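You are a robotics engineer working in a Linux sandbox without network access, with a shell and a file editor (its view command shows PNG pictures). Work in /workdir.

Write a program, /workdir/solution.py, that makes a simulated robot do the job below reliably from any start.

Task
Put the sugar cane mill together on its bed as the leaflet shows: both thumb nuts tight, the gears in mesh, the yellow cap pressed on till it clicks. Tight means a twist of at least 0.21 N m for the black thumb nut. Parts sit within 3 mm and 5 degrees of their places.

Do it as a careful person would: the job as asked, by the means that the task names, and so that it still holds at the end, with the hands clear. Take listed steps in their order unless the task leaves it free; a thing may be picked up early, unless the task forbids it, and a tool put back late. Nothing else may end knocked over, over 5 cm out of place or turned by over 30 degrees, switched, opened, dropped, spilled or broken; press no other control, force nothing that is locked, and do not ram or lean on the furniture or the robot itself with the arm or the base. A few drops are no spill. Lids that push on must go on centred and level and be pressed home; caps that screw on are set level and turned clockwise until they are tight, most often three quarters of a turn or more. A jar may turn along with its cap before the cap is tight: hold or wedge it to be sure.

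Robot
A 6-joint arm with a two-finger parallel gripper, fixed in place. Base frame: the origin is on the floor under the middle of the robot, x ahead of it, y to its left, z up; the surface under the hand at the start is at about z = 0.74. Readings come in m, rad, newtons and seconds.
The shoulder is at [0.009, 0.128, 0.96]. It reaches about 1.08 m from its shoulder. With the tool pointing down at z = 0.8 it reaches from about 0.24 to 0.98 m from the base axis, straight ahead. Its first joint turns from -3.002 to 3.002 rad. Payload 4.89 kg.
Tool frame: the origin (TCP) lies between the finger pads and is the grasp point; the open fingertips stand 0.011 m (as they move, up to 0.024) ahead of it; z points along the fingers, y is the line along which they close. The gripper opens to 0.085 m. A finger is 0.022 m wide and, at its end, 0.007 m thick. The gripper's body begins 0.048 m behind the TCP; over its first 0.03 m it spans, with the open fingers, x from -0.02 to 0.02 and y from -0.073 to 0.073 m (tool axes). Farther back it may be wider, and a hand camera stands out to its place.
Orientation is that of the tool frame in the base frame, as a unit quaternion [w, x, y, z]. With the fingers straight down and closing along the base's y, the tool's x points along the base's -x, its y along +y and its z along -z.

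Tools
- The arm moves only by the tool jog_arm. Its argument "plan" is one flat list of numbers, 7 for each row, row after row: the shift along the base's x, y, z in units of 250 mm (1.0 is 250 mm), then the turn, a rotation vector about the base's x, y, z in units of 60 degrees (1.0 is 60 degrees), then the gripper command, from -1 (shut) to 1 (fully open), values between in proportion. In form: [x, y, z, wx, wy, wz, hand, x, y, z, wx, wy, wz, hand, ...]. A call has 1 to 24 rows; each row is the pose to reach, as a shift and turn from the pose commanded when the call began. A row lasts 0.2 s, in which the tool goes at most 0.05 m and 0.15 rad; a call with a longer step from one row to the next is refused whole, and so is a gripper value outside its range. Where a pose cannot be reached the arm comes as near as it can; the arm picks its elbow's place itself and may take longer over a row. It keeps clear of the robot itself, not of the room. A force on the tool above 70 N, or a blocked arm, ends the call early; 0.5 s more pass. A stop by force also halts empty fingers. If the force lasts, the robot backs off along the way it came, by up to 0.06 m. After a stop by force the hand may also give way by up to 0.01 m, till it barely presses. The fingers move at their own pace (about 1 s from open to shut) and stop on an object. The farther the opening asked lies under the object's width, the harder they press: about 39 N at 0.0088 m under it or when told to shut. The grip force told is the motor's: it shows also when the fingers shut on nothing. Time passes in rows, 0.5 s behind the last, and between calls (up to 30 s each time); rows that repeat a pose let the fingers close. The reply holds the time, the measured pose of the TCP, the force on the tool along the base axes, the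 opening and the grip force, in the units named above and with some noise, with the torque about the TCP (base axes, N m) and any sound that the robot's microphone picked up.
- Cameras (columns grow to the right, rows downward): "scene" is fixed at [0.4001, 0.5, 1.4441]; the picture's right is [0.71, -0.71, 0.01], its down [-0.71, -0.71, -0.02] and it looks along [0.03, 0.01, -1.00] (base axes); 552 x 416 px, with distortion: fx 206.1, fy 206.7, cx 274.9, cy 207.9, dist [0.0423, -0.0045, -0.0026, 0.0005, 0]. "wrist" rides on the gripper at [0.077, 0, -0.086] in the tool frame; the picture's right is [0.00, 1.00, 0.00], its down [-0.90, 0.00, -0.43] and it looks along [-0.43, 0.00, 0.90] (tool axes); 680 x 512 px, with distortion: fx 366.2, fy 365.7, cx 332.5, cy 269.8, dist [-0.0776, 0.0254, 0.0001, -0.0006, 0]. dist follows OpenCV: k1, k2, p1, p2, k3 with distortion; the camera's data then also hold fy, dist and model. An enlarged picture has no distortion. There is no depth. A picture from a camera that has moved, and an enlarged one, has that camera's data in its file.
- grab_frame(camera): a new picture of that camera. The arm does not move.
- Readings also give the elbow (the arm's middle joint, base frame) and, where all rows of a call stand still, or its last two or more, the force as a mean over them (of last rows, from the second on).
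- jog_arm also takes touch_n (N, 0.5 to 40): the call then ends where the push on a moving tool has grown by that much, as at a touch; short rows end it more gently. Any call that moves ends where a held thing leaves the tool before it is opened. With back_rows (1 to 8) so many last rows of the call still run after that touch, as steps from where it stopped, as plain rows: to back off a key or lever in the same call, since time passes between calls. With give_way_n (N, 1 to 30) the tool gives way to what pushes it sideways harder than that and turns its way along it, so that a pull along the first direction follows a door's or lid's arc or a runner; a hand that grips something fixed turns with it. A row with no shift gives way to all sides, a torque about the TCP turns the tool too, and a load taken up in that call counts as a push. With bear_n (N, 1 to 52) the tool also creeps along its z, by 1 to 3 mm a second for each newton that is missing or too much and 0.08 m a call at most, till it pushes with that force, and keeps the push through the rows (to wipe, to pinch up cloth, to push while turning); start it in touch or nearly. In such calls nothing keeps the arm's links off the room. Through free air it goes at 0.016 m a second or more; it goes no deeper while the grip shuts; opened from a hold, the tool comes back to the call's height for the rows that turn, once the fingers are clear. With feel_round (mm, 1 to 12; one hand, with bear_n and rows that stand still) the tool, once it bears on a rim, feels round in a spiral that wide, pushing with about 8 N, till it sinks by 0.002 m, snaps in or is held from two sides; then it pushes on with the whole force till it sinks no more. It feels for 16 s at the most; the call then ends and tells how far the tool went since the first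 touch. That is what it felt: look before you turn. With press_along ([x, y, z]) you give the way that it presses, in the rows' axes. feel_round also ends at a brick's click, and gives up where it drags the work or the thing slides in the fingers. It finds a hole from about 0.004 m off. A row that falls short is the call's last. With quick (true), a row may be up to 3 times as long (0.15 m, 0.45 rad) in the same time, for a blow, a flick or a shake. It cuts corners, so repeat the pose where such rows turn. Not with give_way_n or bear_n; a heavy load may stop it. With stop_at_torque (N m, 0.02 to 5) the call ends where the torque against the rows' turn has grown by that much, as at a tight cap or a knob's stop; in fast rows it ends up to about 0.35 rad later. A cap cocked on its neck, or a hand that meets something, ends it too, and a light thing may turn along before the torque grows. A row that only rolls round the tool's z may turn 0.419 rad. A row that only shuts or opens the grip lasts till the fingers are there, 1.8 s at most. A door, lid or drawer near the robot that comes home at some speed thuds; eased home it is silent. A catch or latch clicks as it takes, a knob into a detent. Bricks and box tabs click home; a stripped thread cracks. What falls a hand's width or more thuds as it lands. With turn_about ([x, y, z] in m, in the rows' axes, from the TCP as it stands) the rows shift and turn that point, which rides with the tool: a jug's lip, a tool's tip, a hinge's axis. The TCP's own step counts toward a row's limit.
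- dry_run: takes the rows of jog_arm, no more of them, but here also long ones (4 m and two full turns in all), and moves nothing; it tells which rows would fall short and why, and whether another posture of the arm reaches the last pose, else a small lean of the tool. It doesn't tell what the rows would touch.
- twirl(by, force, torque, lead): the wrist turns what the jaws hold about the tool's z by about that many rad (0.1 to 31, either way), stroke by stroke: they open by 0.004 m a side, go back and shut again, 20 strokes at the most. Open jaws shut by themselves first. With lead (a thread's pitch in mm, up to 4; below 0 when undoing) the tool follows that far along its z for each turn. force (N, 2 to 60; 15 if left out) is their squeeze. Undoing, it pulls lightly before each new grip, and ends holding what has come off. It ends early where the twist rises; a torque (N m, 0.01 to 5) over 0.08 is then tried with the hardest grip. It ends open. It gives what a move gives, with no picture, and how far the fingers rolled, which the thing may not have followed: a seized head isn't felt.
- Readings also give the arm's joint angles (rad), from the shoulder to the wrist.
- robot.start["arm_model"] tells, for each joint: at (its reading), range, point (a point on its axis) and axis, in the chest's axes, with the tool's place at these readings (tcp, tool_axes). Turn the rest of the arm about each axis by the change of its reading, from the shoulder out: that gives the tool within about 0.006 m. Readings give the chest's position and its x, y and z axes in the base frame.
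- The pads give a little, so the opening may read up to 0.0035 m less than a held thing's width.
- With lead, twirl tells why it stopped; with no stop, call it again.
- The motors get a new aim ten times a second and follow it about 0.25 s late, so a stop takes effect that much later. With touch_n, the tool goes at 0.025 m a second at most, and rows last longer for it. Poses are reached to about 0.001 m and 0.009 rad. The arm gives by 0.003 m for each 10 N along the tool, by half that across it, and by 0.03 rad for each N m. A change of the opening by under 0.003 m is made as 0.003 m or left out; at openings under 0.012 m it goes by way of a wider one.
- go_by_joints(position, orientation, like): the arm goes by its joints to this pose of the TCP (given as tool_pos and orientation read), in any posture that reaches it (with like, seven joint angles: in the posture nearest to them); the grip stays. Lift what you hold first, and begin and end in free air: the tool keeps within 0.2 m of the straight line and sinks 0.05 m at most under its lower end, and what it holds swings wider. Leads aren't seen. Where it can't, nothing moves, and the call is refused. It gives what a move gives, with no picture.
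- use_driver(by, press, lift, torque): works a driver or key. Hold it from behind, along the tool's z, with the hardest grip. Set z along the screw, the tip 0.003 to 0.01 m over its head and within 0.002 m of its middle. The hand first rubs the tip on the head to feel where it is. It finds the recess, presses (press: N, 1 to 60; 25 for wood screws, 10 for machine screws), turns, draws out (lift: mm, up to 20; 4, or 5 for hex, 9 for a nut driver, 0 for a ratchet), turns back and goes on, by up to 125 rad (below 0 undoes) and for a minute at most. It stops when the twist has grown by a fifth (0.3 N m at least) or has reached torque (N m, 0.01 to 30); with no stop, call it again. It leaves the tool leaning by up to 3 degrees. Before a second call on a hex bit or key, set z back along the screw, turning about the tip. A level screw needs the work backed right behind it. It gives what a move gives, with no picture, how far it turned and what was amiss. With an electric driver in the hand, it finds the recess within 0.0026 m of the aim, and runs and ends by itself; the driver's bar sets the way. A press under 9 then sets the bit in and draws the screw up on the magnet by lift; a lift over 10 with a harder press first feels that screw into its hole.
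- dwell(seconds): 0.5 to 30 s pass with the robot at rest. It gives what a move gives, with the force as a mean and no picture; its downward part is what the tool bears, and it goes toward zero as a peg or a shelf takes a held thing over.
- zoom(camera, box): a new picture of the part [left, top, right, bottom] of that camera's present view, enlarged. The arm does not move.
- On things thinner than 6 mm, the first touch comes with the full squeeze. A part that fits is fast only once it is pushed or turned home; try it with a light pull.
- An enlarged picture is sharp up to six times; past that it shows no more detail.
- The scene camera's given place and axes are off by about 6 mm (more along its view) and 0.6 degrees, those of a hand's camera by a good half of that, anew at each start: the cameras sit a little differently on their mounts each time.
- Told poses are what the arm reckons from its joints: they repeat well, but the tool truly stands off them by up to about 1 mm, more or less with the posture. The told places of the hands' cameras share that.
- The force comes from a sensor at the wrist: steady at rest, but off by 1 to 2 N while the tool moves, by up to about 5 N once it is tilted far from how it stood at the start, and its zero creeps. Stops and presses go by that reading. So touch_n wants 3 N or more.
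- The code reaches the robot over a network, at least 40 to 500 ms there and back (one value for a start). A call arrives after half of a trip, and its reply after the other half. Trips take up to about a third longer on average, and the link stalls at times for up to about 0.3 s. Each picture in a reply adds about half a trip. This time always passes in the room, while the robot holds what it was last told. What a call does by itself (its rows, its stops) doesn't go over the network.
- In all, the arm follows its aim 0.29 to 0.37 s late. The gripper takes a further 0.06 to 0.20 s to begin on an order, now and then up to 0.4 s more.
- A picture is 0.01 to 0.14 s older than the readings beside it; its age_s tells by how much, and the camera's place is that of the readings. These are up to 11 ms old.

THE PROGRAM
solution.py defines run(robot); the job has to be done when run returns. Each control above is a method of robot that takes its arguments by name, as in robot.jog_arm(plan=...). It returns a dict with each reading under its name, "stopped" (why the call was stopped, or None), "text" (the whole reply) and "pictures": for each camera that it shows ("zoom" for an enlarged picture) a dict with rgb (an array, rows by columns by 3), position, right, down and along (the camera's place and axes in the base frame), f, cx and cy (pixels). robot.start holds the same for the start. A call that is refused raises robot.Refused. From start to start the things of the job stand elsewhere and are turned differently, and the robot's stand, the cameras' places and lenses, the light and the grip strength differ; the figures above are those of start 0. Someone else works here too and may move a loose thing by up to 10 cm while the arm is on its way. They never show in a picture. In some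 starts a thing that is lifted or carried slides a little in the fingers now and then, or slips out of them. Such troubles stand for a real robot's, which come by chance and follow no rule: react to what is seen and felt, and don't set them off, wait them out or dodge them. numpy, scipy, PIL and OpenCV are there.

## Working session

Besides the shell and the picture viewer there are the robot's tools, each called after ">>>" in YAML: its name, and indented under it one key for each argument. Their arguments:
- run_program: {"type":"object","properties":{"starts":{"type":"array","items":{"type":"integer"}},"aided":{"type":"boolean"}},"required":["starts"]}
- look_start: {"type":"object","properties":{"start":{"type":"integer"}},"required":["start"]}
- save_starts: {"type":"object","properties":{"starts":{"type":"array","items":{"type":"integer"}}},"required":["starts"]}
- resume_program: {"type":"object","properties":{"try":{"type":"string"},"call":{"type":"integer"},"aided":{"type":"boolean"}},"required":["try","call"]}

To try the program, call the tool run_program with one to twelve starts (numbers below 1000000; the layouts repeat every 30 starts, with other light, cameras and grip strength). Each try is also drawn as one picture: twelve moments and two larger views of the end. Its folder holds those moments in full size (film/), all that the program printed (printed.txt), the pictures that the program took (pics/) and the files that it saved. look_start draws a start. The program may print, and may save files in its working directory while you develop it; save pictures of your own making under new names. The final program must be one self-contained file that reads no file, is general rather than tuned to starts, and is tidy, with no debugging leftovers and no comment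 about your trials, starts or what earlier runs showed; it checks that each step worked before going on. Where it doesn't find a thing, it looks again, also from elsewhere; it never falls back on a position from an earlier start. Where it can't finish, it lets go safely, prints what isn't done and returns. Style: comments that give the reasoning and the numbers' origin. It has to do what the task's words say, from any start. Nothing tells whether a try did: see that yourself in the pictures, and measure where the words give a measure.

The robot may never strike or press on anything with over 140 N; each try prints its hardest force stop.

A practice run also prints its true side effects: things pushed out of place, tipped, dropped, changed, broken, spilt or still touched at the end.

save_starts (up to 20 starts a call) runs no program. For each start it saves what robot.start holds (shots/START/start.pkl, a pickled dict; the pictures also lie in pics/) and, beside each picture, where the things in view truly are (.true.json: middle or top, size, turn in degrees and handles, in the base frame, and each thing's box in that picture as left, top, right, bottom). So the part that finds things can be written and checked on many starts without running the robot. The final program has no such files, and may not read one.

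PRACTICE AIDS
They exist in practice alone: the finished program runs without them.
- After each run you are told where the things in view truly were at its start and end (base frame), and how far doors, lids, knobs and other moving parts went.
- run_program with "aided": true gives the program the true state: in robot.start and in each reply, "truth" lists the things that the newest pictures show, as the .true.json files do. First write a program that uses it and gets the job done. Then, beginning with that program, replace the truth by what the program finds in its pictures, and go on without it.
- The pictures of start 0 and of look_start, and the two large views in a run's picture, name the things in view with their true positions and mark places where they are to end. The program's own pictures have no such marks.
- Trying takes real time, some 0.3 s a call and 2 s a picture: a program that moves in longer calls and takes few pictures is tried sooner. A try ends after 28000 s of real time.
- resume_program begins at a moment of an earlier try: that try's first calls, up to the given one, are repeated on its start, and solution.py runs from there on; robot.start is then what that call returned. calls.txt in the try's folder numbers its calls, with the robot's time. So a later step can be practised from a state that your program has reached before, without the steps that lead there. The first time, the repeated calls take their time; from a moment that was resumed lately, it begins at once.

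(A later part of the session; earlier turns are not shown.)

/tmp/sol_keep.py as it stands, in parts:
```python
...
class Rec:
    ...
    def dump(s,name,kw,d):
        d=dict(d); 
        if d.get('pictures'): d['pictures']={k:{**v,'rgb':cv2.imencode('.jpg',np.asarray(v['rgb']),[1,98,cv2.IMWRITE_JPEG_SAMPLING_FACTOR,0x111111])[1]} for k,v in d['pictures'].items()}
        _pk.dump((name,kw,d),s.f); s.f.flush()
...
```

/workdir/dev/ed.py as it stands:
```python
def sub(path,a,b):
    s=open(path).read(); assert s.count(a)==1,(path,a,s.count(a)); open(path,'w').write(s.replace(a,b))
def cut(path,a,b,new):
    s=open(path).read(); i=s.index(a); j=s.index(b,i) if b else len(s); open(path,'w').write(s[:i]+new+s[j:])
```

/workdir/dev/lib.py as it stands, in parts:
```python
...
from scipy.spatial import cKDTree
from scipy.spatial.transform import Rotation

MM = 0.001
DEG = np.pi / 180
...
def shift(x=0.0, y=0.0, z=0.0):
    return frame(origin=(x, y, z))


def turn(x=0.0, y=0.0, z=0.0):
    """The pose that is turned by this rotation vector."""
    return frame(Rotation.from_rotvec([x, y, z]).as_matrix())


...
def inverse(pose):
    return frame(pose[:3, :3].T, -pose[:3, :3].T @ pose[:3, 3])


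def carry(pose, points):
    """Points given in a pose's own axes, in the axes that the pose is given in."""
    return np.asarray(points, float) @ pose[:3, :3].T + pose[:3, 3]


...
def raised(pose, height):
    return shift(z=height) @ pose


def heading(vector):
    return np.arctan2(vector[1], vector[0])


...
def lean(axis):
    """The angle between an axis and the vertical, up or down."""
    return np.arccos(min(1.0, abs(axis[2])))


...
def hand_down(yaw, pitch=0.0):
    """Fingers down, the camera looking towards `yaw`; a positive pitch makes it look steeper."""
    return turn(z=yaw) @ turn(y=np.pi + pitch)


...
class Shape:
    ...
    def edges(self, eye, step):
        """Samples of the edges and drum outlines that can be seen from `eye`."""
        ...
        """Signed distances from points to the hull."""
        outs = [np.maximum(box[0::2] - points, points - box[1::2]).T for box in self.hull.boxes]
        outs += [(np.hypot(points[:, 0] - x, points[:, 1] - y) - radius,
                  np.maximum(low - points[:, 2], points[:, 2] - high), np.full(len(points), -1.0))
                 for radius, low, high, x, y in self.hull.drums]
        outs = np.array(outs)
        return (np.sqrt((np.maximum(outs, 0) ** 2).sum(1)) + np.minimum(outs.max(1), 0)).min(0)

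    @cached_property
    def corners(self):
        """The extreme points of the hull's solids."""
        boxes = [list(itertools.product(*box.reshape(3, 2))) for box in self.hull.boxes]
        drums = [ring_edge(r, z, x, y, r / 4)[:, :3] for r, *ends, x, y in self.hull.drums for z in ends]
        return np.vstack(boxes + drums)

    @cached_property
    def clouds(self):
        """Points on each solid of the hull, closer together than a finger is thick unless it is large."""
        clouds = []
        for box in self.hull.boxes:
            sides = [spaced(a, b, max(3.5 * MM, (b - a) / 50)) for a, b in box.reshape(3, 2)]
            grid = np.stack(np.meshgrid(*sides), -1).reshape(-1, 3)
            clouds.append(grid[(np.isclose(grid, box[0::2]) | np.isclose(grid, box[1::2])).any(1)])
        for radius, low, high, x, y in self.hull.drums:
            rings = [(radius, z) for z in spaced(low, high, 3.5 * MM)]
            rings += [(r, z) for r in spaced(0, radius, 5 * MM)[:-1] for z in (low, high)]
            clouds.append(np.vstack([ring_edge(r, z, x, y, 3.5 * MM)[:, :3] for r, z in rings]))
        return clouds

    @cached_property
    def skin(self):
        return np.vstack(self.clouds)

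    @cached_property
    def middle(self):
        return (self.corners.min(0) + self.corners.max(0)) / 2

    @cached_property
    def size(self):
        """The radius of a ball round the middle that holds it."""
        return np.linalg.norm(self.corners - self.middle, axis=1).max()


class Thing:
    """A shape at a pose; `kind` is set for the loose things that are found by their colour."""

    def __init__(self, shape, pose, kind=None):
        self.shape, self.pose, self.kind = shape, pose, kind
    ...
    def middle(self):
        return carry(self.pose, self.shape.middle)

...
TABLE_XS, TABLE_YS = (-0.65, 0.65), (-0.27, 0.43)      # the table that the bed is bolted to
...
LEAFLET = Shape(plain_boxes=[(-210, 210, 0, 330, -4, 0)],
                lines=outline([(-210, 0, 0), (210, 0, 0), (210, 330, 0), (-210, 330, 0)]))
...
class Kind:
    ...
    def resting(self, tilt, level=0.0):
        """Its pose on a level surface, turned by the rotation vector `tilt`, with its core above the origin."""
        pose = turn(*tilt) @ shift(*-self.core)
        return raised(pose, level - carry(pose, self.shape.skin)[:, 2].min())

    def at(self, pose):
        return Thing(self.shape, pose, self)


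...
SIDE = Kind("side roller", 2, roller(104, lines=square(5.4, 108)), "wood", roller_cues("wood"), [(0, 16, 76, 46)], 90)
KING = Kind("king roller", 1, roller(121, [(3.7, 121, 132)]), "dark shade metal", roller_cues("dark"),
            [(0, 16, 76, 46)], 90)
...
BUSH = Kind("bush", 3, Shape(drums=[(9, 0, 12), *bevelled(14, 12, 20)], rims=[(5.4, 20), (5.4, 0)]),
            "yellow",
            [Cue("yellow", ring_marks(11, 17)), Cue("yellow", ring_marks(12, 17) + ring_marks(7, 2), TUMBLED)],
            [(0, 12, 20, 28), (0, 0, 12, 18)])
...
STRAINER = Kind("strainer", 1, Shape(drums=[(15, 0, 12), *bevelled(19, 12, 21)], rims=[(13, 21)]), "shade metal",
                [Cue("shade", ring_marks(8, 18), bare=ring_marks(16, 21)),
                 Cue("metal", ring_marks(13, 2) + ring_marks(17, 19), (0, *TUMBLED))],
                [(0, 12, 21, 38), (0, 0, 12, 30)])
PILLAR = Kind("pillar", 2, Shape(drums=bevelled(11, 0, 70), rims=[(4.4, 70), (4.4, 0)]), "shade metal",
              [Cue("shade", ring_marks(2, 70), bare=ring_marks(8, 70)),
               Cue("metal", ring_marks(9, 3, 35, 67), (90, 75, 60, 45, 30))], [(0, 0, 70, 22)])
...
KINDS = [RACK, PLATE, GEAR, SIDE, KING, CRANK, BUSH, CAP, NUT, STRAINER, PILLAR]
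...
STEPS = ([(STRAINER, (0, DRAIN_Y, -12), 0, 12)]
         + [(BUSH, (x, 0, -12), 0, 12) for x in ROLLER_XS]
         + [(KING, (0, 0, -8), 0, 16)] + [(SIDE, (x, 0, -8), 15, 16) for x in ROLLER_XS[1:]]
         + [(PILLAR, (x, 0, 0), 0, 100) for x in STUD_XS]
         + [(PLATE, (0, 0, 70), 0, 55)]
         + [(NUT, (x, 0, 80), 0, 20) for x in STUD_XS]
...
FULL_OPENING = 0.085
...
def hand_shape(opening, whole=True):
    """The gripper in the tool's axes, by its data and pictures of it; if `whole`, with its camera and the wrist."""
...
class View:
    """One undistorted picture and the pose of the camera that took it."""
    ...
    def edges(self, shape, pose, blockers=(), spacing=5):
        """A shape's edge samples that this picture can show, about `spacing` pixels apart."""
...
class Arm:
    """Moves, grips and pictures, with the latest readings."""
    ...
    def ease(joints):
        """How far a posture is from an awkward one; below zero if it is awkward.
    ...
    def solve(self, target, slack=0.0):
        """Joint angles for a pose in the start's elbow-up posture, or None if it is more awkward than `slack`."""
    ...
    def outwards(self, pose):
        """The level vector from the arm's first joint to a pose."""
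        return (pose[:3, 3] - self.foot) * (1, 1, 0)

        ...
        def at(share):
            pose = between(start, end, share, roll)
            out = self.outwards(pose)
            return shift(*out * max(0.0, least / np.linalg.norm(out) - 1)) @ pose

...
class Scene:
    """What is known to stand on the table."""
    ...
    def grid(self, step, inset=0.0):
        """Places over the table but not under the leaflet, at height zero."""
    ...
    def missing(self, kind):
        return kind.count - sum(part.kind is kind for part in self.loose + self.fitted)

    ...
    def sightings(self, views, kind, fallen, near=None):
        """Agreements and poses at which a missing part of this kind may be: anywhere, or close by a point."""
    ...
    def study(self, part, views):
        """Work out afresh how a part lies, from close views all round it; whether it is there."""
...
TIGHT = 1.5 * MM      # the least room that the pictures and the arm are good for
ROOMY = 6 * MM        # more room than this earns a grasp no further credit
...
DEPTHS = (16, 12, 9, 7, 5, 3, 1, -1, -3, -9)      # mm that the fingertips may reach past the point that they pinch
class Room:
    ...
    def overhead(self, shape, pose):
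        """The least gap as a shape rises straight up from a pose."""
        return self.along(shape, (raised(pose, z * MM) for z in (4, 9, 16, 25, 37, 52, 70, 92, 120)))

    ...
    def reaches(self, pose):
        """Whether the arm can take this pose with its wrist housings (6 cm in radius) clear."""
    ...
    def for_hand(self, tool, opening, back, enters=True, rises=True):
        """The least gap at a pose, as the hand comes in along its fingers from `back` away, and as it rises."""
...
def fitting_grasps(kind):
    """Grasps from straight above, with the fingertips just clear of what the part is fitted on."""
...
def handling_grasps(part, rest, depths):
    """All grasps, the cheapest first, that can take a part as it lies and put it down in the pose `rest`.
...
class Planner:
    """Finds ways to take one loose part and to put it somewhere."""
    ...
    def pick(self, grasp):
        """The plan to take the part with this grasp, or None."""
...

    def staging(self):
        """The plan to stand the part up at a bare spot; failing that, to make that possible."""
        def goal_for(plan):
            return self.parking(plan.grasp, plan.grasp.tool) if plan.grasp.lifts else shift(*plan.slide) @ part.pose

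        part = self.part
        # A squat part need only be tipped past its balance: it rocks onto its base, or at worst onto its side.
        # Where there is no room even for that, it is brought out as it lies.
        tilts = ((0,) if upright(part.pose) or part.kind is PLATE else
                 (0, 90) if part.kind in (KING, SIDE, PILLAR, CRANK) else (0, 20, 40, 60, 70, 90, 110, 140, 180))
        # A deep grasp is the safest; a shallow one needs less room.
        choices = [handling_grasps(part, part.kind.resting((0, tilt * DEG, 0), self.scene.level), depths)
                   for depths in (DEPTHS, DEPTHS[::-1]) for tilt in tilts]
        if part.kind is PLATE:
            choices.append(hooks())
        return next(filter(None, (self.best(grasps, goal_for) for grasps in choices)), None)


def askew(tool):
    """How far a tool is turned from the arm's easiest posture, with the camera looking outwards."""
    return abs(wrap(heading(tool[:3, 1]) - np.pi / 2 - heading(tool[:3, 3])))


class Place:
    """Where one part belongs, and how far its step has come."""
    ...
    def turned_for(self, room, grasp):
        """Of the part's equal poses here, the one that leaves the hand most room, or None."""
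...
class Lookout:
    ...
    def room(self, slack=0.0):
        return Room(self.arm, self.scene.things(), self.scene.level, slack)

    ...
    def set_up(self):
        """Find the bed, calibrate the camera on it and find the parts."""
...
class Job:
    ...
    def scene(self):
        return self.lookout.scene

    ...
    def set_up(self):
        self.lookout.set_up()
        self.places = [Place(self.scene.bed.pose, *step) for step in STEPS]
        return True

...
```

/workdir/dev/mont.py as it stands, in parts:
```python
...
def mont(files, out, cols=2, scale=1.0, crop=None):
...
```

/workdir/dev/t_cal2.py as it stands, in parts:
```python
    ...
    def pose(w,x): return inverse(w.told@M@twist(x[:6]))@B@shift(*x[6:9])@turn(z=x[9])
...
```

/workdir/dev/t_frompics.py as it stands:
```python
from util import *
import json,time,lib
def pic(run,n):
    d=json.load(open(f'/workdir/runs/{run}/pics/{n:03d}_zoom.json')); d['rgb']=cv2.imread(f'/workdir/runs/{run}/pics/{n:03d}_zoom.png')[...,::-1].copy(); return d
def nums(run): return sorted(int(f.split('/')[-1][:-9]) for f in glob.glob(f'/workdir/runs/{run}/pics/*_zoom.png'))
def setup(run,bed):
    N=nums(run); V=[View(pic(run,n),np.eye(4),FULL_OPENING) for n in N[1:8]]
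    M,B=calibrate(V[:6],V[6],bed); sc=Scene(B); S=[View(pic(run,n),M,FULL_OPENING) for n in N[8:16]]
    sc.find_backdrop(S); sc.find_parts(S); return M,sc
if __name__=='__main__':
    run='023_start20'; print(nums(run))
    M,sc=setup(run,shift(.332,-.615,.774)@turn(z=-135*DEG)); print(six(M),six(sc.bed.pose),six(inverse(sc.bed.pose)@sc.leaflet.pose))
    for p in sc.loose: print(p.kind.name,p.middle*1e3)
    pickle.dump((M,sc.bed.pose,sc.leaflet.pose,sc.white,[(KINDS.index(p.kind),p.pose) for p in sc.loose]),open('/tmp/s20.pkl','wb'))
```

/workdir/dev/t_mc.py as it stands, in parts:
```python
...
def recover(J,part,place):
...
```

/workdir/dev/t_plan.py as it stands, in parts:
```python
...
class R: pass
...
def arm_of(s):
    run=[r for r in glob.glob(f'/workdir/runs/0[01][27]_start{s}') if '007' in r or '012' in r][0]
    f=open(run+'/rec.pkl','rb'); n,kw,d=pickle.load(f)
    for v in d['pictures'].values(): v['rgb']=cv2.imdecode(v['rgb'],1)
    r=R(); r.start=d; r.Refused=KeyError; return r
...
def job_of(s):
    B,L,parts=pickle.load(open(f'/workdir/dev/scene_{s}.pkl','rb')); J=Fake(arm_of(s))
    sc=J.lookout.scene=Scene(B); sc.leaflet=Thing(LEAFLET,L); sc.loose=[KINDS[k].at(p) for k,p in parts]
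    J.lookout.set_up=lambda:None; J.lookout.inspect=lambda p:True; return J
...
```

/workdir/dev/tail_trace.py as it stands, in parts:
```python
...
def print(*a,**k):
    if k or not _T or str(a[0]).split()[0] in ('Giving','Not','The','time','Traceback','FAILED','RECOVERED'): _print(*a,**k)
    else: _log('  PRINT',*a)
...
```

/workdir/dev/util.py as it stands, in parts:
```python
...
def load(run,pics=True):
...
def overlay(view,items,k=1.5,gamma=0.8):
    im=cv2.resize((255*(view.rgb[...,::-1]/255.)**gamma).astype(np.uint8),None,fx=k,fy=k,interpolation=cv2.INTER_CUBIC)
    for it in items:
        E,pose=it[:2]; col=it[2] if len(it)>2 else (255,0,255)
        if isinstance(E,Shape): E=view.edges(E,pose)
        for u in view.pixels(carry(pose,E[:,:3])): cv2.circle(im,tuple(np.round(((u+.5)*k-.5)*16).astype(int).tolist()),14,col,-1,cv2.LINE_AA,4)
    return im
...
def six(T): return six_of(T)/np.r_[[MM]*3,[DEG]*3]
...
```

```bash
cd /workdir/dev && cat > t_s20.py <<'E'
from t_frompics import *
from t_plan import R,goto,desc
run='023_start20'
M,B,L,white,parts=pickle.load(open('/tmp/s20.pkl','rb'))
sc=Scene(B); sc.leaflet=Thing(LEAFLET,L); sc.white=white
places=[Place(B,*s) for s in STEPS]
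sc.fitted=[p.kind.at(p.pose) for p in places[:8]]
sc.loose=[KINDS[k].at(p) for k,p in parts if KINDS[k] not in (BUSH,STRAINER,KING,SIDE,PILLAR)]
r=R(); r.start=pickle.load(open('/workdir/shots/20/start.pkl','rb')); r.Refused=KeyError
arm=Arm(r); print('foot',arm.foot, carry(inverse(B),arm.foot))
V=[View(pic(run,n),M,FULL_OPENING) for n in (469,472,474)]
S=sc.sightings(V,PILLAR,True,np.array([.306,-.74,.751]))
for s,p in sorted(S,key=first)[::-1][:3]: print(s,six(inverse(B)@p.pose),carry(inverse(B),p.middle)*1e3)
part=max(S,key=first)[1]; sc.loose.append(part); sc.study(part,V); print(six(inverse(B)@part.pose),carry(inverse(B),part.middle)*1e3, part.middle)
print('ends',carry(inverse(B)@part.pose,[(0,0,0),(0,0,.07)])*1e3)
pickle.dump(part.pose,open('/tmp/p20.pkl','wb'))
P=Planner(arm,sc,part); print('gap',P.room.gap(part.shape,part.pose),'overhead',P.room.overhead(part.shape,part.pose),'slides',np.array(P.slides)*1e3)
print('spots',P.spots)
for tilt in (0,90):
    n=0; why={}
    for g in handling_grasps(part,PILLAR.resting((0,tilt*DEG,0),sc.level),DEPTHS):
        tool=part.pose@g.tool; hand=hand_shape(round(g.width+7*MM,4))
        gap=P.room.gap(hand,tool); j=arm.solve(tool,5)
        w='gap' if gap<0 else 'reach' if not P.room.reaches(tool) else 'hover' if not P.room.reaches(raised(tool@shift(z=-g.back),.03)) else 'way' if P.room.for_hand(tool,g.width+7*MM,g.back)<TIGHT else 'ok'
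        why[w]=why.get(w,0)+1
        if w!='gap': print(tilt,w,round(gap*1e3,1),'w',g.width,'lean',round(lean(tool[:3,2])/DEG),None if j is None else (j,round(arm.ease(j),2)), carry(inverse(B),tool[:3,3])*1e3)
    print(tilt,why)
mont([overlay(v,[(part.shape,part.pose)],1) for v in V],'/tmp/a.png') if 0 else None
E
python t_s20.py 2>&1 | cut -c1-200 | head -120
```

```text
foot [0.06 0.   0.96] [-0.24 -0.63  0.19]
0.6776356887707624 [ 73.4   78.68 -22.52  12.74  89.34 -12.74] [107.    68.89 -22.47]
0.17981495598098124 [138.77  60.01 -26.49 -64.52   6.67 156.16] [114.62  65.05  -1.67]
0.14887726574905072 [ 84.5   80.83 -28.83   4.61  29.76 -17.19] [101.14  75.55   1.5 ]
[ 140.61   59.11  -22.51 -118.58   16.91  118.57] [107.    68.89 -22.47] [ 0.31 -0.74  0.75]
ends [[140.61  59.11 -22.51]
 [ 73.4   78.68 -22.52]]
gap 0.005699634110331898 overhead 0.005509574699456458 slides [[0. 0. 0.]]
spots [array([ 0.65, -0.53,  0.  ]), array([ 0.35, -0.76,  0.  ]), array([ 0.72, -0.46,  0.  ]), array([ 0.42, -0.69,  0.  ]), array([ 0.49, -0.62,  0.  ])]
0 {'gap': 32}
90 ok 6.0 w 0.07 lean 0 (array([-1.42,  0.92,  1.23,  2.15,  1.57,  2.79]), np.float64(0.06)) [107.    68.89 -13.63]
90 ok 6.0 w 0.07 lean 15 (array([-1.4 ,  1.05,  0.92,  1.72,  1.65,  2.82]), np.float64(0.03)) [106.02  65.54 -12.38]
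90 reach 6.0 w 0.07 lean 30 (array([-1.38,  1.31,  0.39,  1.2 ,  1.72,  2.87]), np.float64(-0.02)) [106.79  68.17 -11.82]
90 ok 2.8 w 0.022 lean 15 (array([-1.37,  1.05,  0.88,  1.68,  1.65, -1.87]), np.float64(0.41)) [91.38 79.62 -0.38]
90 ok 2.8 w 0.022 lean 15 (array([-1.37,  1.05,  0.88,  1.68,  1.65,  1.28]), np.float64(0.41)) [91.38 79.62 -0.38]
90 ok 6.0 w 0.022 lean 15 (array([-1.35,  1.04,  0.9 ,  1.69,  1.64, -1.85]), np.float64(0.43)) [75.05 84.37 -0.38]
90 ok 6.0 w 0.022 lean 15 (array([-1.35,  1.04,  0.89,  1.69,  1.64,  1.29]), np.float64(0.43)) [75.05 84.37 -0.38]
90 {'gap': 120, 'ok': 6, 'reach': 1}
```

```bash
cd /workdir/dev && cat >> t_s20.py <<'E'
print('-----')
for g in handling_grasps(part,PILLAR.resting((0,90*DEG,0),sc.level),DEPTHS):
    pl=P.pick(g)
    if pl:
        print('grasp',g.width,pl.worth)
        shape=part.shape
        rest = shift(*-carry(g.rest, shape.middle) * (1, 1, 0)) @ g.rest
        rest = raised(rest, sc.level - carry(rest, shape.corners)[:, 2].min())
        for spot in P.spots:
            for yaw in heading(-spot) + np.array([0, 0.4, -0.4]):
                pose=shift(*spot) @ turn(z=yaw) @ rest
                again = shift(*spot[:2], sc.level + 0.035) @ hand_down(heading(-pose[:3, 2]), -45 * DEG)
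                print('  ',carry(inverse(B),spot)[:2]*1e3,round(P.room.gap(shape,pose,.022)*1e3),[round(P.room.for_hand(h,g.width+.012,g.back)*1e3,1) for h in (pose@g.tool,again)],[P.room.reaches(h) for h in (pose@g.tool,again)])
E
python t_s20.py 2>&1 | sed -n '/-----/,$p' | cut -c1-200 | head -60
```

```text
-----
grasp 0.07 3.999500404357787
   [-286.22  166.67] 22 [6.0, np.float64(2.6)] [True, True]
   [-286.22  166.67] 22 [6.0, np.float64(2.8)] [True, True]
   [-286.22  166.67] 22 [6.0, np.float64(2.4)] [True, True]
   [ 87.11 117.14] 22 [6.0, -1000.0] [True, True]
   [ 87.11 117.14] 22 [6.0, -1000.0] [True, True]
   [ 87.11 117.14] 22 [6.0, -1000.0] [True, False]
   [-385.78  166.67] 22 [6.0, np.float64(2.2)] [True, True]
   [-385.78  166.67] 22 [6.0, np.float64(2.5)] [True, True]
   [-385.78  166.67] 22 [6.0, np.float64(2.1)] [True, True]
   [-12.44 117.14] 22 [6.0, -1000.0] [True, True]
   [-12.44 117.14] 22 [6.0, -1000.0] [True, True]
   [-12.44 117.14] 22 [6.0, -1000.0] [True, True]
   [-112.    117.14] 22 [6.0, -1000.0] [True, True]
   [-112.    117.14] 22 [6.0, -1000.0] [True, True]
   [-112.    117.14] 22 [6.0, np.float64(-7.3)] [True, True]
grasp 0.07 3.815829526782267
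   [-286.22  166.67] 22 [6.0, np.float64(2.6)] [True, True]
   [-286.22  166.67] 22 [6.0, np.float64(2.8)] [True, True]
   [-286.22  166.67] 22 [6.0, np.float64(2.4)] [True, True]
   [ 87.11 117.14] 22 [6.0, -1000.0] [True, True]
   [ 87.11 117.14] 22 [6.0, -1000.0] [True, True]
   [ 87.11 117.14] 22 [6.0, -1000.0] [True, False]
   [-385.78  166.67] 22 [6.0, np.float64(2.2)] [True, True]
   [-385.78  166.67] 22 [6.0, np.float64(2.5)] [True, True]
   [-385.78  166.67] 22 [6.0, np.float64(2.1)] [True, True]
   [-12.44 117.14] 22 [6.0, -1000.0] [True, True]
   [-12.44 117.14] 22 [6.0, -1000.0] [True, True]
   [-12.44 117.14] 22 [6.0, -1000.0] [True, True]
   [-112.    117.14] 22 [6.0, -1000.0] [True, True]
   [-112.    117.14] 22 [6.0, -1000.0] [True, True]
   [-112.    117.14] 22 [6.0, np.float64(-7.3)] [True, True]
grasp 0.022 -0.7708766235985247
   [-286.22  166.67] 22 [-1000.0, np.float64(2.6)] [False, True]
   [-286.22  166.67] 22 [6.0, np.float64(2.8)] [True, True]
   [-286.22  166.67] 22 [-1000.0, np.float64(2.4)] [False, True]
   [ 87.11 117.14] 22 [-1000.0, -1000.0] [False, True]
   [ 87.11 117.14] 22 [6.0, -1000.0] [True, True]
   [ 87.11 117.14] 22 [-1000.0, -1000.0] [False, False]
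   [-385.78  166.67] 22 [-1000.0, np.float64(2.2)] [False, True]
   [-385.78  166.67] 22 [6.0, np.float64(2.5)] [True, True]
   [-385.78  166.67] 22 [-1000.0, np.float64(2.1)] [False, True]
   [-12.44 117.14] 22 [-1000.0, -1000.0] [False, True]
   [-12.44 117.14] 22 [6.0, -1000.0] [True, True]
   [-12.44 117.14] 22 [-1000.0, -1000.0] [False, True]
   [-112.    117.14] 22 [-1000.0, -1000.0] [False, True]
   [-112.    117.14] 22 [6.0, -1000.0] [True, True]
   [-112.    117.14] 22 [-1000.0, np.float64(-4.8)] [False, True]
grasp 0.022 -0.7708766235983076
   [-286.22  166.67] 22 [6.0, np.float64(2.6)] [True, True]
   [-286.22  166.67] 22 [6.0, np.float64(2.8)] [True, True]
   [-286.22  166.67] 22 [6.0, np.float64(2.4)] [True, True]
   [ 87.11 117.14] 22 [-1000.0, -1000.0] [True, True]
   [ 87.11 117.14] 22 [-1000.0, -1000.0] [True, True]
   [ 87.11 117.14] 22 [6.0, -1000.0] [True, False]
   [-385.78  166.67] 22 [6.0, np.float64(2.2)] [True, True]
   [-385.78  166.67] 22 [6.0, np.float64(2.5)] [True, True]
   [-385.78  166.67] 22 [6.0, np.float64(2.1)] [True, True]
   [-12.44 117.14] 22 [-1000.0, -1000.0] [True, True]
```

```bash
cd /workdir/dev && cat t_mc.py; ls mc | head; cat ed.py; nproc
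```

```text
"""Monte Carlo of fallen parts round the mill: is there a way to get them back?  SEED N [KIND]"""
from t_plan import *
STABLE={BUSH:(65,65,180,0),STRAINER:(66,180,0),NUT:(0,90,180,37),CAP:(0,90,170),GEAR:(0,143,180),PILLAR:(90,),KING:(90,),SIDE:(90,),PLATE:(0,),CRANK:(0,)}
def rest_after(kind,tl):
    if kind is BUSH or kind is STRAINER: return 0 if tl<45 else 65 if tl<125 else 180
    if kind is GEAR: return 0 if tl<80 else 143
    if kind in (NUT,CAP): return 0 if tl<50 else 90 if tl<125 else 180
    return 0 if tl<5 else 90
def sample_pose(rng,sc,kind):
    room=Room(None,sc.things(),sc.level)
    while True:
        xy=carry(sc.bed.pose,(rng.uniform(-.17,.17),rng.uniform(-.12,.09),0)); tl=rng.choice(STABLE[kind])
        pose=shift(*xy[:2])@turn(z=rng.uniform(0,6.28))@kind.resting((0,tl*DEG,0),sc.level+.034*(sc.bed.distance((xy-.003*UP)[None])[0]<0))
        part=kind.at(raised(pose,.0005))
        g=min(min(t.distance(part.skin).min(),part.distance(t.skin).min()) for t in sc.things())
        if g>0: return kind.at(pose),tl
def recover(J,part,place):
    sc=J.scene; steps=[]
    for n in range(6):
        plan=None
        for least in (TIGHT,.2*MM):
            if Planner(J.arm,sc,part,least).fitting(place): return steps+['FIT']
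            J.plan=None; J.take=lambda p:setattr(J,'plan',p); J.put_down=lambda g:None; J.let_go=lambda *a:None; n0=list(sc.loose)
            J.make_way(part,least); sc.loose=n0; plan=J.plan
            if plan: break
        if not plan: return steps+['NONE <<<<<']
        kind=plan.part.kind; sc.loose.remove(plan.part); to=np.arccos(np.clip(plan.goal[2,2],-1,1))/DEG
        steps.append(f"{'' if plan.part is part else kind.name+' '}{'' if plan.grasp.lifts else 'drag '}w{plan.grasp.width*1e3:.0f} {to:.0f}"+'!'*(least<TIGHT))
        new=kind.at(shift(*kind.at(plan.goal).middle[:2])@turn(z=heading(plan.goal[:3,2]))@kind.resting((0,rest_after(kind,to)*DEG,0),sc.level) if plan.grasp.lifts else plan.goal); sc.loose.append(new)
        if plan.part is part: part=new
    return steps+['LOOP <<<<<']
if __name__=='__main__':
    rng=np.random.RandomState(int(sys.argv[1])); jobs={}
    for i in range(int(sys.argv[2])):
        s=rng.choice([0,1,3,4,5,6,7,9,10,11,13,14,16,17,19]); J=job_of(s); J.set_up(); sc=J.scene
        ks=[k for k,p in enumerate(J.places) if p.kind not in (PLATE,CRANK) and (len(sys.argv)<4 or p.kind.name.startswith(sys.argv[3]))]; k=rng.choice(ks); place=J.places[k]; kind=place.kind
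        for p in J.places[:k+1]:
            same=[q for q in sc.loose if q.kind is p.kind]
            if same: sc.loose.remove(same[0])
            if p is not place: sc.fitted.append(p.kind.at(p.pose))
        part,tl=sample_pose(rng,sc,kind); sc.loose.append(part); where=(carry(inverse(sc.bed.pose),part.middle)*1e3).round(); t=time.time(); steps=[]
        ax=(sc.bed.pose[:3,:3].T@part.pose[:3,2]).round(1); first_pose=part.pose
        steps=recover(J,part,place)
        if '<<' in steps[-1]: pickle.dump((s,k,first_pose),open(f'/workdir/dev/mc/mc_{sys.argv[1]}_{i}.pkl','wb'))
        print(i,'lay',s,'step',k,kind.name,tl,where,ax,round(time.time()-t),steps,flush=True)
mc_1_1.pkl
mc_1_15.pkl
mc_1_25.pkl
mc_1_28.pkl
mc_1_30.pkl
mc_1_31.pkl
mc_1_32.pkl
mc_1_39.pkl
mc_1_4.pkl
mc_1_40.pkl
def sub(path,a,b):
    s=open(path).read(); assert s.count(a)==1,(path,a,s.count(a)); open(path,'w').write(s.replace(a,b))
def cut(path,a,b,new):
    s=open(path).read(); i=s.index(a); j=s.index(b,i) if b else len(s); open(path,'w').write(s[:i]+new+s[j:])
2
```

```bash
cd /workdir/dev && cat > mkscenes.py <<'E'
from t_frompics import *
for s,xy,yaw in [(20,(.332,-.615),-135),(21,(.58,.579),-45),(22,(.545,.403),-45),(23,(.616,.332),-45)]:
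    M,sc=setup(f'023_start{s}',shift(*xy,.774)@turn(z=yaw*DEG)); print(s,six(M),six(sc.bed.pose),len(sc.loose),[k.name for k in KINDS if sc.missing(k)])
    pickle.dump((sc.bed.pose,sc.leaflet.pose,[(KINDS.index(p.kind),p.pose) for p in sc.loose]),open(f'scene_{s}.pkl','wb'))
E
python mkscenes.py
python - <<'E'
from ed import *
sub('t_plan.py',"""    run=[r for r""","""    if s>=20:
        r=R(); r.start=pickle.load(open(f'/workdir/shots/{s}/start.pkl','rb')); r.Refused=KeyError; return r
    run=[r for r""")
sub('t_mc.py',"[0,1,3,4,5,6,7,9,10,11,13,14,16,17,19]","[0,1,3,4,5,6,7,9,10,11,13,14,16,17,19,20,21,22,23]")
sub('t_mc.py',"(rng.uniform(-.17,.17),rng.uniform(-.12,.09),0)","(rng.uniform(-.17,.17),rng.uniform(-.12,.09),0) if not WIDE else (rng.uniform(-.45,.45),rng.uniform(-.22,.21),0) if WIDE==2 else (rng.uniform(-.25,.25),rng.uniform(-.18,.2),0)")
sub('t_mc.py',"STABLE={","import os; WIDE=int(os.environ.get('WIDE',0))\nSTABLE={")
E
```

```text
20 [-0.59  2.09 -1.93 -0.07  0.1  -0.17] [ 332.82 -613.98  774.23   -0.     -0.   -134.99] 18 []
21 [ 3.19 -5.58 -0.31 -0.01 -0.03  0.3 ] [578.95 580.93 773.     0.     0.   -45.09] 18 []
22 [-0.1   1.53 -9.54 -0.1  -0.09  0.04] [544.22 403.39 774.01   0.     0.   -45.02] 18 []
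23 [ 0.08 -0.1  -0.48 -0.23  0.12 -0.22] [616.34 332.91 773.31   0.     0.   -44.84] 18 []
```

>>> save_starts:
  starts: [21,22,23]

```text
shots/21: start.pkl, pics/000_scene.true.json, pics/000_wrist.true.json
shots/22: start.pkl, pics/000_scene.true.json, pics/000_wrist.true.json
shots/23: start.pkl, pics/000_scene.true.json, pics/000_wrist.true.json
```

```bash
cd /workdir/dev && cat ../src/*.py > lib.py && export OMP_NUM_THREADS=1 OPENBLAS_NUM_THREADS=1 && (WIDE=1 timeout 500 python t_mc.py 101 200 > /tmp/mc101.txt 2>&1 & WIDE=2 timeout 500 python t_mc.py 102 200 > /tmp/mc102.txt 2>&1; wait); wc -l /tmp/mc10[12].txt; grep -h '<<' /tmp/mc10[12].txt
```

```text
  192 /tmp/mc101.txt
  100 /tmp/mc102.txt
  292 total
34 lay 7 step 11 thumb nut 180 [ 59. 153. -27.] [-0. -0. -1.] 55 ['w30 140', 'w30 140', 'w30 140', 'w30 140', 'w30 140', 'w30 140', 'LOOP <<<<<']
124 lay 14 step 14 gear 0 [-29.  60. -23.] [0. 0. 1.] 28 ['NONE <<<<<']
172 lay 20 step 10 thumb nut 180 [ -3.  99. -27.] [-0.  0. -1.] 58 ['w30 140', 'w30 140', 'w30 140', 'w30 140', 'w30 140', 'w30 140', 'LOOP <<<<<']
181 lay 6 step 16 cap 0 [ -6.  89. -26.] [0. 0. 1.] 2 ['w22 0', 'w22 0', 'w22 0', 'w22 0', 'w22 0', 'w22 0', 'LOOP <<<<<']
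10 lay 7 step 3 bush 180 [147. -31. -24.] [-0. -0. -1.] 191 ['w18 140', 'w28 140', 'w28 140', 'w28 140', 'w28 140', 'w28 140', 'LOOP <<<<<']
29 lay 13 step 11 thumb nut 90 [-448.  211.  -19.] [-0.1 -1.   0. ] 29 ['NONE <<<<<']
66 lay 14 step 7 pillar 90 [-244.  233.  -23.] [ 0.2 -1.   0. ] 5 ['NONE <<<<<']
72 lay 7 step 4 king roller 90 [381. 208. -11.] [0.7 0.7 0. ] 14 ['NONE <<<<<']
```

```bash
cd /workdir/dev && cat t_case.py; cat > t_mcone.py <<'E'
from t_mc import *
def case(name):
    s,k,pose=pickle.load(open(f'/workdir/dev/mc/mc_{name}.pkl','rb')); J=job_of(s); J.set_up(); sc=J.scene; place=J.places[k]
    for p in J.places[:k+1]:
        same=[q for q in sc.loose if q.kind is p.kind]
        if same: sc.loose.remove(same[0])
        if p is not place: sc.fitted.append(p.kind.at(p.pose))
    part=place.kind.at(pose); sc.loose.append(part); return J,part,place
if __name__=='__main__':
  for name in sys.argv[1:]:
    J,part,place=case(name); sc=J.scene; B=inverse(sc.bed.pose); t=time.time()
    print(name,part.kind.name,carry(B,part.middle)*1e3,'reach',np.linalg.norm(J.arm.outwards(shift(*part.middle))),'foot',carry(B,J.arm.foot)[:2],'leaflet',six(B@sc.leaflet.pose)[[0,1,5]])
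    print('   spots',[tuple((carry(B,s)[:2]*1e3).round().astype(int).tolist()) for s in Planner(J.arm,sc,part).spots])
    print('   ',recover(J,part,place),'ends',[carry(B,p.middle)[:2]*1e3 for p in sc.loose if p.kind is part.kind],round(time.time()-t),flush=True)
E
export OMP_NUM_THREADS=1; (python t_mcone.py 101_34 101_124 101_181 > /tmp/o1 & python t_mcone.py 102_29 102_66 102_72 101_172 >/tmp/o2; wait); cat /tmp/o1 /tmp/o2
```

```text
from t_mc import *
def case(name):
    s,k,pose=pickle.load(open(f'/workdir/dev/mc/mc_{name}.pkl','rb')); J=job_of(s); J.set_up(); sc=J.scene; place=J.places[k]
    for p in J.places[:k+1]:
        same=[q for q in sc.loose if q.kind is p.kind]
        if same: sc.loose.remove(same[0])
        if p is not place: sc.fitted.append(p.kind.at(p.pose))
    part=place.kind.at(pose); sc.loose.append(part); return J,part,place
if __name__=='__main__':
  ims=[]
  for name in sys.argv[1:]:
    J,part,place=case(name); sc=J.scene; P=Planner(J.arm,sc,part,.2*MM); out=[]
    for tilt in (0,90) if part.shape.size>.035 else (0,40,90,180):
        G=list(handling_grasps(part,part.kind.resting((0,tilt*DEG,0),sc.level),DEPTHS)); ok=[p for p in map(P.pick,G[::2]) if p]
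        out.append((tilt,len(G),len(ok),sum(P.parking(p.grasp,p.grasp.tool) is not None for p in ok[:5])))
    print(name,part.kind.name,'r',np.linalg.norm(J.arm.outwards(part.pose)).round(2),'over',round(P.room.overhead(part.shape,part.pose)*1e3,1),'slides',len(P.slides),out,flush=True)
    im=np.full((380,500,3),255,np.uint8); B=sc.bed.pose
    for th in sc.things():
        Q=carry(inverse(B),th.skin)
        for q in Q[Q[:,2].argsort()]: cv2.circle(im,(int(250+q[0]*1e3),int(200-q[1]*1e3)),1,(0,0,255) if th is part else (int(np.clip(200-q[2]*1500,0,220)),)*3,-1)
    f=carry(inverse(B),J.arm.foot); cv2.arrowedLine(im,(250,350),tuple((np.array([250,350])+30*f[:2]*(1,-1)/np.linalg.norm(f[:2])).astype(int).tolist()),(255,0,0))
    cv2.putText(im,name,(2,14),0,.5,(255,0,0)); ims.append(im)
  mont(ims,'/tmp/a.png',3,1)
101_34 thumb nut [ 58.56 152.52 -26.5 ] reach 0.8787244311392636 foot [-0.44 -0.57] leaflet [ 39.45 201.11   1.92]
   spots [(-12, 117), (-112, 117), (-236, 142), (-286, 216), (-336, 142)]
    ['w30 140', 'w30 140', 'w30 140', 'w30 140', 'w30 140', 'w30 140', 'LOOP <<<<<'] ends [array([-12.39, 117.14])] 73
101_124 gear [-28.65  60.29 -23.  ] reach 0.7913008803047731 foot [ 0.04 -0.73] leaflet [ -6.14 196.22   0.16]
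   spots [(236, 68), (311, 18), (411, -7), (236, -56), (-236, -106)]
    ['NONE <<<<<'] ends [array([-28.65,  60.29])] 42
101_181 cap [ -5.68  89.22 -26.15] reach 0.7725822752722782 foot [ 0.09 -0.68] leaflet [ 10.93 204.25   1.14]
   spots [(-12, 117), (87, 117), (187, 92), (236, 18), (286, 92)]
    ['w22 0', 'w22 0', 'w22 0', 'w22 0', 'w22 0', 'w22 0', 'LOOP <<<<<'] ends [array([-12.48, 117.11])] 2
102_29 thumb nut [-448.26  211.31  -19.25] reach 1.138835452215346 foot [ 0.2  -0.73] leaflet [ 23.75 209.12  -3.38]
   spots [(-286, -81), (187, 92), (236, 18), (-361, -130), (336, 18)]
    ['NONE <<<<<'] ends [array([-448.26,  211.31])] 45
102_66 pillar [-243.64  232.94  -23.11] reach 1.002688675372996 foot [ 0.04 -0.73] leaflet [ -6.14 196.22   0.16]
   spots [(-311, -106), (-411, -106), (-510, -130), (-261, -180), (-361, -180)]
    ['NONE <<<<<'] ends [array([-189.95,  -99.35]), array([-243.64,  232.94])] 5
102_72 king roller [380.88 207.69 -11.28] reach 1.1315353483727815 foot [-0.44 -0.57] leaflet [ 39.45 201.11   1.92]
   spots [(-535, 241), (-286, 167), (-137, 117), (-485, 167), (-236, -106)]
    ['NONE <<<<<'] ends [array([380.88, 207.69])] 18
101_172 thumb nut [ -3.47  98.54 -26.5 ] reach 0.7636531791885411 foot [-0.24 -0.63] leaflet [ 31.86 197.85  -0.84]
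   spots [(-12, 117), (87, 117), (-112, 117), (-236, 142), (-336, 142)]
    ['w30 140', 'w30 140', 'w30 140', 'w30 140', 'w30 140', 'w30 140', 'LOOP <<<<<'] ends [array([197.6 ,   4.62]), array([-12.39, 117.16])] 71
```

```bash
cd /workdir/dev && python - <<'E'
from ed import *
p='../src/70_plan.py'
cut(p,'''    @cached_property
    def spots(self):''','''    def staging(self):''','''    @cached_property
    def spots(self):
        """Bare places on the table, the best first: roomy, near the part, in easy reach and off the front edge."""
        places = self.scene.grid(0.025, inset=0.09)
        reach = np.linalg.norm(places[:, :2] - self.arm.foot[:2], axis=1)
        places = places[(reach > 0.5) & (reach < 0.82)]
        # The taller a thing is, the more room a leaning hand needs beside it.
        points = self.room.points[::7]
        free = (cdist(places[:, :2], points[:, :2]) - 0.6 * (points[:, 2] - self.scene.level)).min(1)
        worth = np.minimum(free - self.part.shape.size, 0.045)
        worth += 0.2 * np.minimum(carry(inverse(self.scene.bed.pose), places)[:, 1], 0)
        away = np.linalg.norm(places[:, :2] - self.part.middle[:2], axis=1)
        # Where a part lies now, it could not be taken as was wanted.
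        worth -= 0.06 * away + 0.03 * (away < 0.05)
        spots = []
        for place in places[np.argsort(-worth)]:
            if len(spots) < 15 and all(np.linalg.norm(place - spot) > 0.07 for spot in spots):
                spots.append(place)
        return spots

    def parking(self, grasp, tool):
        """A pose at a bare spot for the part, with the tool at `tool` in its axes; a lying one points at the robot."""
        shape = self.part.shape
        rest = shift(*-carry(grasp.rest, shape.middle) * (1, 1, 0)) @ grasp.rest
        rest = raised(rest, self.scene.level - carry(rest, shape.corners)[:, 2].min())
        lying = -0.5 < rest[2, 2] < 0.1
        for spot in self.spots:
            yaws = heading(-spot) + np.array([0, 0.4, -0.4]) if lying else np.arange(12) * 30 * DEG
            poses = [shift(*spot) @ turn(z=yaw) @ rest for yaw in yaws]
            for pose in sorted(poses, key=lambda pose: askew(pose @ tool)):
                # What is laid down is next taken by a hand that leans over its upper end.
                again = shift(*spot[:2], self.scene.level + 0.035) @ hand_down(heading(-pose[:3, 2]), -45 * DEG)
                hands = [pose @ tool, again] if lying else [pose @ tool]
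                if self.room.gap(shape, pose, 0.022) == 0.022 and all(
                        self.room.for_hand(hand, grasp.width + 0.012, grasp.back) == ROOMY for hand in hands):
                    return pose
        return None

''')
sub('../src/10_geometry.py','from scipy.spatial.transform','from scipy.spatial.distance import cdist\nfrom scipy.spatial.transform')
E
cat ../src/*.py > lib.py
export OMP_NUM_THREADS=1; (python t_mcone.py 101_34 101_124 101_181 > /tmp/o1 & python t_mcone.py 102_10 101_172 >/tmp/o2; wait); cat /tmp/o1 /tmp/o2; python t_s20.py 2>&1 | sed -n '/-----/,$p' | cut -c1-200 | head -20
```

```text
101_34 thumb nut [ 58.56 152.52 -26.5 ] reach 0.8787244311392636 foot [-0.44 -0.57] leaflet [ 39.45 201.11   1.92]
   spots [(-311, 142), (-187, 117), (-361, 191), (-411, 142), (-411, 241), (-37, 142), (-460, 191), (-510, 142), (-510, 241), (-535, 68), (-560, 191), (-112, 142), (-535, -7), (-236, -81), (-311, -81)]
    ['w30 110', 'w30 0', 'FIT'] ends [array([-560.06,  117.14])] 2
101_124 gear [-28.65  60.29 -23.  ] reach 0.7913008803047731 foot [ 0.04 -0.73] leaflet [ -6.14 196.22   0.16]
   spots [(286, 43), (361, 18), (286, -31), (411, -31), (-261, -106), (336, -81), (236, -106), (-336, -106), (485, -56), (-411, -106), (-212, -155), (411, -106), (-485, -106), (-62, -180), (-137, -180)]
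    ['NONE <<<<<'] ends [array([-28.65,  60.29])] 31
101_181 cap [ -5.68  89.22 -26.15] reach 0.7725822752722782 foot [ 0.09 -0.68] leaflet [ 10.93 204.25   1.14]
   spots [(261, 92), (311, 43), (361, 92), (386, 18), (286, -31), (460, 43), (510, -7), (-236, -81), (436, -31), (361, -56), (-311, -81), (62, 142), (-87, 117), (261, -106), (-386, -81)]
    ['w22 0', 'FIT'] ends [array([261.3 ,  92.35])] 0
102_10 bush [146.61 -31.33 -24.  ] reach 0.7971698256319781 foot [-0.44 -0.57] leaflet [ 39.45 201.11   1.92]
   spots [(-162, 117), (-37, 142), (-261, -81), (-510, 216), (-336, -81), (261, -180), (187, -81), (-12, -180), (-411, -56), (-236, 92), (-436, 117), (-87, 92), (37, -130), (-212, -31), (37, 68)]
    ['w18 110', 'w28 0', 'FIT'] ends [array([-311.17,  -80.95])] 7
101_172 thumb nut [ -3.47  98.54 -26.5 ] reach 0.7636531791885411 foot [-0.24 -0.63] leaflet [ 31.86 197.85  -0.84]
   spots [(-286, 142), (286, -7), (-361, 142), (-187, 117), (-436, 142), (-37, 142), (37, 142), (-112, 142), (-510, 117), (-535, 43), (336, -56), (-236, -81), (-311, -81), (-535, -31), (-386, -81)]
    ['w30 90', 'w30 0', 'FIT'] ends [array([197.6 ,   4.62]), array([-559.96,   92.34])] 2
-----
grasp 0.07 3.999500404357787
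   [-360.89  166.67] 22 [6.0, np.float64(2.3)] [True, True]
   [-360.89  166.67] 22 [6.0, np.float64(2.5)] [True, True]
   [-360.89  166.67] 22 [6.0, np.float64(2.2)] [True, True]
   [-435.56  166.67] 22 [6.0, np.float64(2.1)] [True, True]
   [-435.56  166.67] 22 [6.0, np.float64(2.3)] [True, True]
   [-435.56  166.67] 22 [6.0, np.float64(2.0)] [True, True]
   [-510.22  141.9 ] 22 [6.0, np.float64(1.9)] [True, True]
   [-510.22  141.9 ] 22 [6.0, np.float64(2.0)] [True, True]
   [-510.22  141.9 ] 22 [6.0, 6.0] [True, True]
   [-286.22  141.9 ] 22 [6.0, np.float64(2.7)] [True, True]
   [-286.22  141.9 ] 22 [6.0, np.float64(2.8)] [True, True]
   [-286.22  141.9 ] 22 [6.0, np.float64(2.4)] [True, True]
   [-560.     67.62] 22 [6.0, 6.0] [True, True]
   [-560.     67.62] 22 [6.0, np.float64(2.6)] [True, True]
   [-560.     67.62] 22 [6.0, 6.0] [True, True]
   [-560.     -6.67] 22 [6.0, 6.0] [True, True]
   [-560.     -6.67] 22 [6.0, 6.0] [True, True]
   [-560.     -6.67] 22 [6.0, 6.0] [True, True]
```

```bash
cd /workdir/dev && python - <<'E'
from ed import *
p='../src/70_plan.py'
sub(p,'''in easy reach and off the front edge."""''','''in easy reach and far from the edges."""''')
sub(p,'''        worth = np.minimum(free - self.part.shape.size, 0.045)
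        worth += 0.2 * np.minimum(carry(inverse(self.scene.bed.pose), places)[:, 1], 0)
        away = np.linalg.norm(places[:, :2] - self.part.middle[:2], axis=1)
        # Where a part lies now, it could not be taken as was wanted.
        worth -= 0.06 * away + 0.03 * (away < 0.05)
''','''        x, y, _ = carry(inverse(self.scene.bed.pose), places).T
        inland = np.minimum(TABLE_XS[1] - np.abs(x), y - TABLE_YS[0])
        away = np.linalg.norm(places[:, :2] - self.part.middle[:2], axis=1)
        worth = np.minimum(free - self.part.shape.size, 0.045) + 0.2 * np.minimum(inland, 0.25) - 0.06 * away
        # Where the part lies now, it could not be taken as was wanted.
        worth -= 0.03 * (away < 0.05)
''')
sub('t_mc.py',"        if g>0: return","        if g>0 and np.linalg.norm(xy[:2])<.97: return")
E
cat ../src/*.py > lib.py
export OMP_NUM_THREADS=1 OPENBLAS_NUM_THREADS=1 && (WIDE=1 timeout 560 python t_mc.py 103 400 > /tmp/mc103.txt 2>&1 & WIDE=2 timeout 560 python t_mc.py 104 400 > /tmp/mc104.txt 2>&1; wait); wc -l /tmp/mc10[34].txt; grep -h '<<' /tmp/mc10[34].txt; cat /tmp/mc10[34].txt | awk -F"'" 'NF>8'
```

```text
  228 /tmp/mc103.txt
  339 /tmp/mc104.txt
  567 total
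7 lay 14 step 11 thumb nut 90 [ -20. -100.  -19.] [0.9 0.5 0. ] 28 ['crank w16 0', 'NONE <<<<<']
17 lay 23 step 3 bush 65 [-148.  -39.  -22.] [-0.3 -0.9  0.4] 25 ['NONE <<<<<']
28 lay 20 step 0 strainer 66 [216. 161. -16.] [-0.6  0.7  0.4] 9 ['w38 0', 'w38 0', 'w38 0', 'w38 0', 'w38 0', 'w38 0', 'LOOP <<<<<']
56 lay 5 step 10 thumb nut 37 [-21. -99. -22.] [-0.5 -0.2  0.8] 27 ['NONE <<<<<']
91 lay 20 step 1 bush 180 [ 24. -93. -24.] [ 0.  0. -1.] 95 ['crank w16 0', 'NONE <<<<<']
189 lay 22 step 11 thumb nut 37 [ 20.  64. -22.] [0.5 0.4 0.8] 64 ['gear w56 0', 'NONE <<<<<']
28 lay 20 step 0 strainer 66 [216. 161. -16.] [-0.6  0.7  0.4] 9 ['w38 0', 'w38 0', 'w38 0', 'w38 0', 'w38 0', 'w38 0', 'LOOP <<<<<']
139 lay 22 step 16 cap 90 [-61. -43.  11.] [-0.1  1.   0. ] 6 ['w22 140', 'w22 90', 'w22 20', 'FIT']
156 lay 22 step 2 bush 180 [-108.  159.  -24.] [-0.  0. -1.] 13 ['w18 140', 'w28 90', 'w28 0', 'FIT']
```

```bash
cd /workdir/dev && cat > t_x.py <<'E'
from t_mcone import *
J,part,place=case('103_28'); sc=J.scene; B=inverse(sc.bed.pose)
print(recover(J,part,place))
part=[p for p in sc.loose if p.kind is STRAINER][0]; print(carry(B,part.middle)*1e3,six(B@part.pose),np.linalg.norm(J.arm.outwards(part.pose)))
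P=Planner(J.arm,sc,part); print(P.slides)
for g in fitting_grasps(STRAINER)[::3]:
    pl=P.pick(g); print(pl and pl.worth, place.turned_for(P.room,g) is not None)
E
OMP_NUM_THREADS=1 python t_x.py; python t_case.py 103_7 103_17 103_56 103_91 103_189
```

```text
['w38 0', 'w38 0', 'w38 0', 'w38 0', 'w38 0', 'w38 0', 'LOOP <<<<<']
[ 336.05 -155.29  -23.5 ] [ 336.   -155.24  -34.      0.      0.    134.99] 0.7457258174393318
[array([0., 0., 0.])]
None True
None True
None True
None True
None True
None True
None True
None True
103_7 thumb nut r 0.63 over 4.1 slides 1 [(0, 8, 0, 0), (40, 96, 0, 0), (90, 165, 0, 0), (180, 0, 0, 0)]
103_17 bush r 0.6 over 5.0 slides 1 [(0, 84, 0, 0), (40, 132, 0, 0), (90, 133, 0, 0), (180, 0, 0, 0)]
103_56 thumb nut r 0.66 over 1.5 slides 1 [(0, 176, 0, 0), (40, 220, 0, 0), (90, 112, 0, 0), (180, 0, 0, 0)]
103_91 bush r 0.6 over -1.1 slides 9 [(0, 0, 0, 0), (40, 0, 0, 0), (90, 50, 0, 0), (180, 624, 0, 0)]
103_189 thumb nut r 0.69 over 3.7 slides 1 [(0, 176, 0, 0), (40, 220, 0, 0), (90, 112, 0, 0), (180, 0, 0, 0)]
```

```bash
cd /workdir/dev && python - <<'E'
from ed import *
p='../src/70_plan.py'
sub(p,'''            if len(spots) < 15 and all(np.linalg.norm(place - spot) > 0.07 for spot in spots):
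                spots.append(place)
''','''            # An upright hand must get there, and its joints should keep 0.1 rad from their limits.
            if len(spots) < 15 and all(np.linalg.norm(place - spot) > 0.07 for spot in spots) and self.arm.solve(
                    shift(*place[:2], self.scene.level + 0.05) @ hand_down(heading(place)), -0.1) is not None:
                spots.append(place)
''')
E
cat ../src/*.py > lib.py; export OMP_NUM_THREADS=1; (python t_plan.py 20 21 > /tmp/o1 2>&1 & python t_plan.py 22 23 > /tmp/o2 2>&1; wait); grep -v fitted /tmp/o1 /tmp/o2 -h; python t_mcone.py 103_28
```

```text
== start 20
    stage gear worth 5.8 lean 10->10 w 24 slide 0 [62, 53]
    stage gear worth 3.4 lean 40->40 w 24 slide 0 [61, 51, 52]
    fit crank worth 5.4 lean 0->0 w 16 slide 25 [171, 177, 213, 201]
   total 36 routing 26
== start 21
    stage bush worth 5.8 lean 10->10 w 28 slide 0 [51, 57, 85, 51, 56, 42]
    stage side roller worth 5.3 lean 20->20 w 46 slide 0 [129, 96]
   total 39 routing 28
== start 22
    fit bush worth 2.6 lean 0->0 w 28 slide 25 [61, 91, 86]
   total 27 routing 22
== start 23
    stage king roller worth 3.9 lean 10->10 w 46 slide 0 lying [124, 94, 87, 65, 43]
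    stage king roller worth 2.7 lean 40->50 w 46 slide 0 [63, 96, 84]
    stage side roller worth 1.5 lean 30->60 w 46 slide 0 [87, 70]
   total 36 routing 31
103_28 strainer [216.49 161.28 -16.06] reach 0.9117188576249313 foot [-0.24 -0.63] leaflet [ 31.86 197.85  -0.84]
   spots [(37, 117), (-286, 142), (261, 18), (-37, 117), (-236, -81), (187, 68), (-212, 117), (-311, -56), (212, -31), (112, 92), (-386, -56), (187, -106), (-112, 92), (-361, 167), (-336, 92)]
    ['w38 0', 'FIT'] ends [array([-286.17,  141.85])] 2
```

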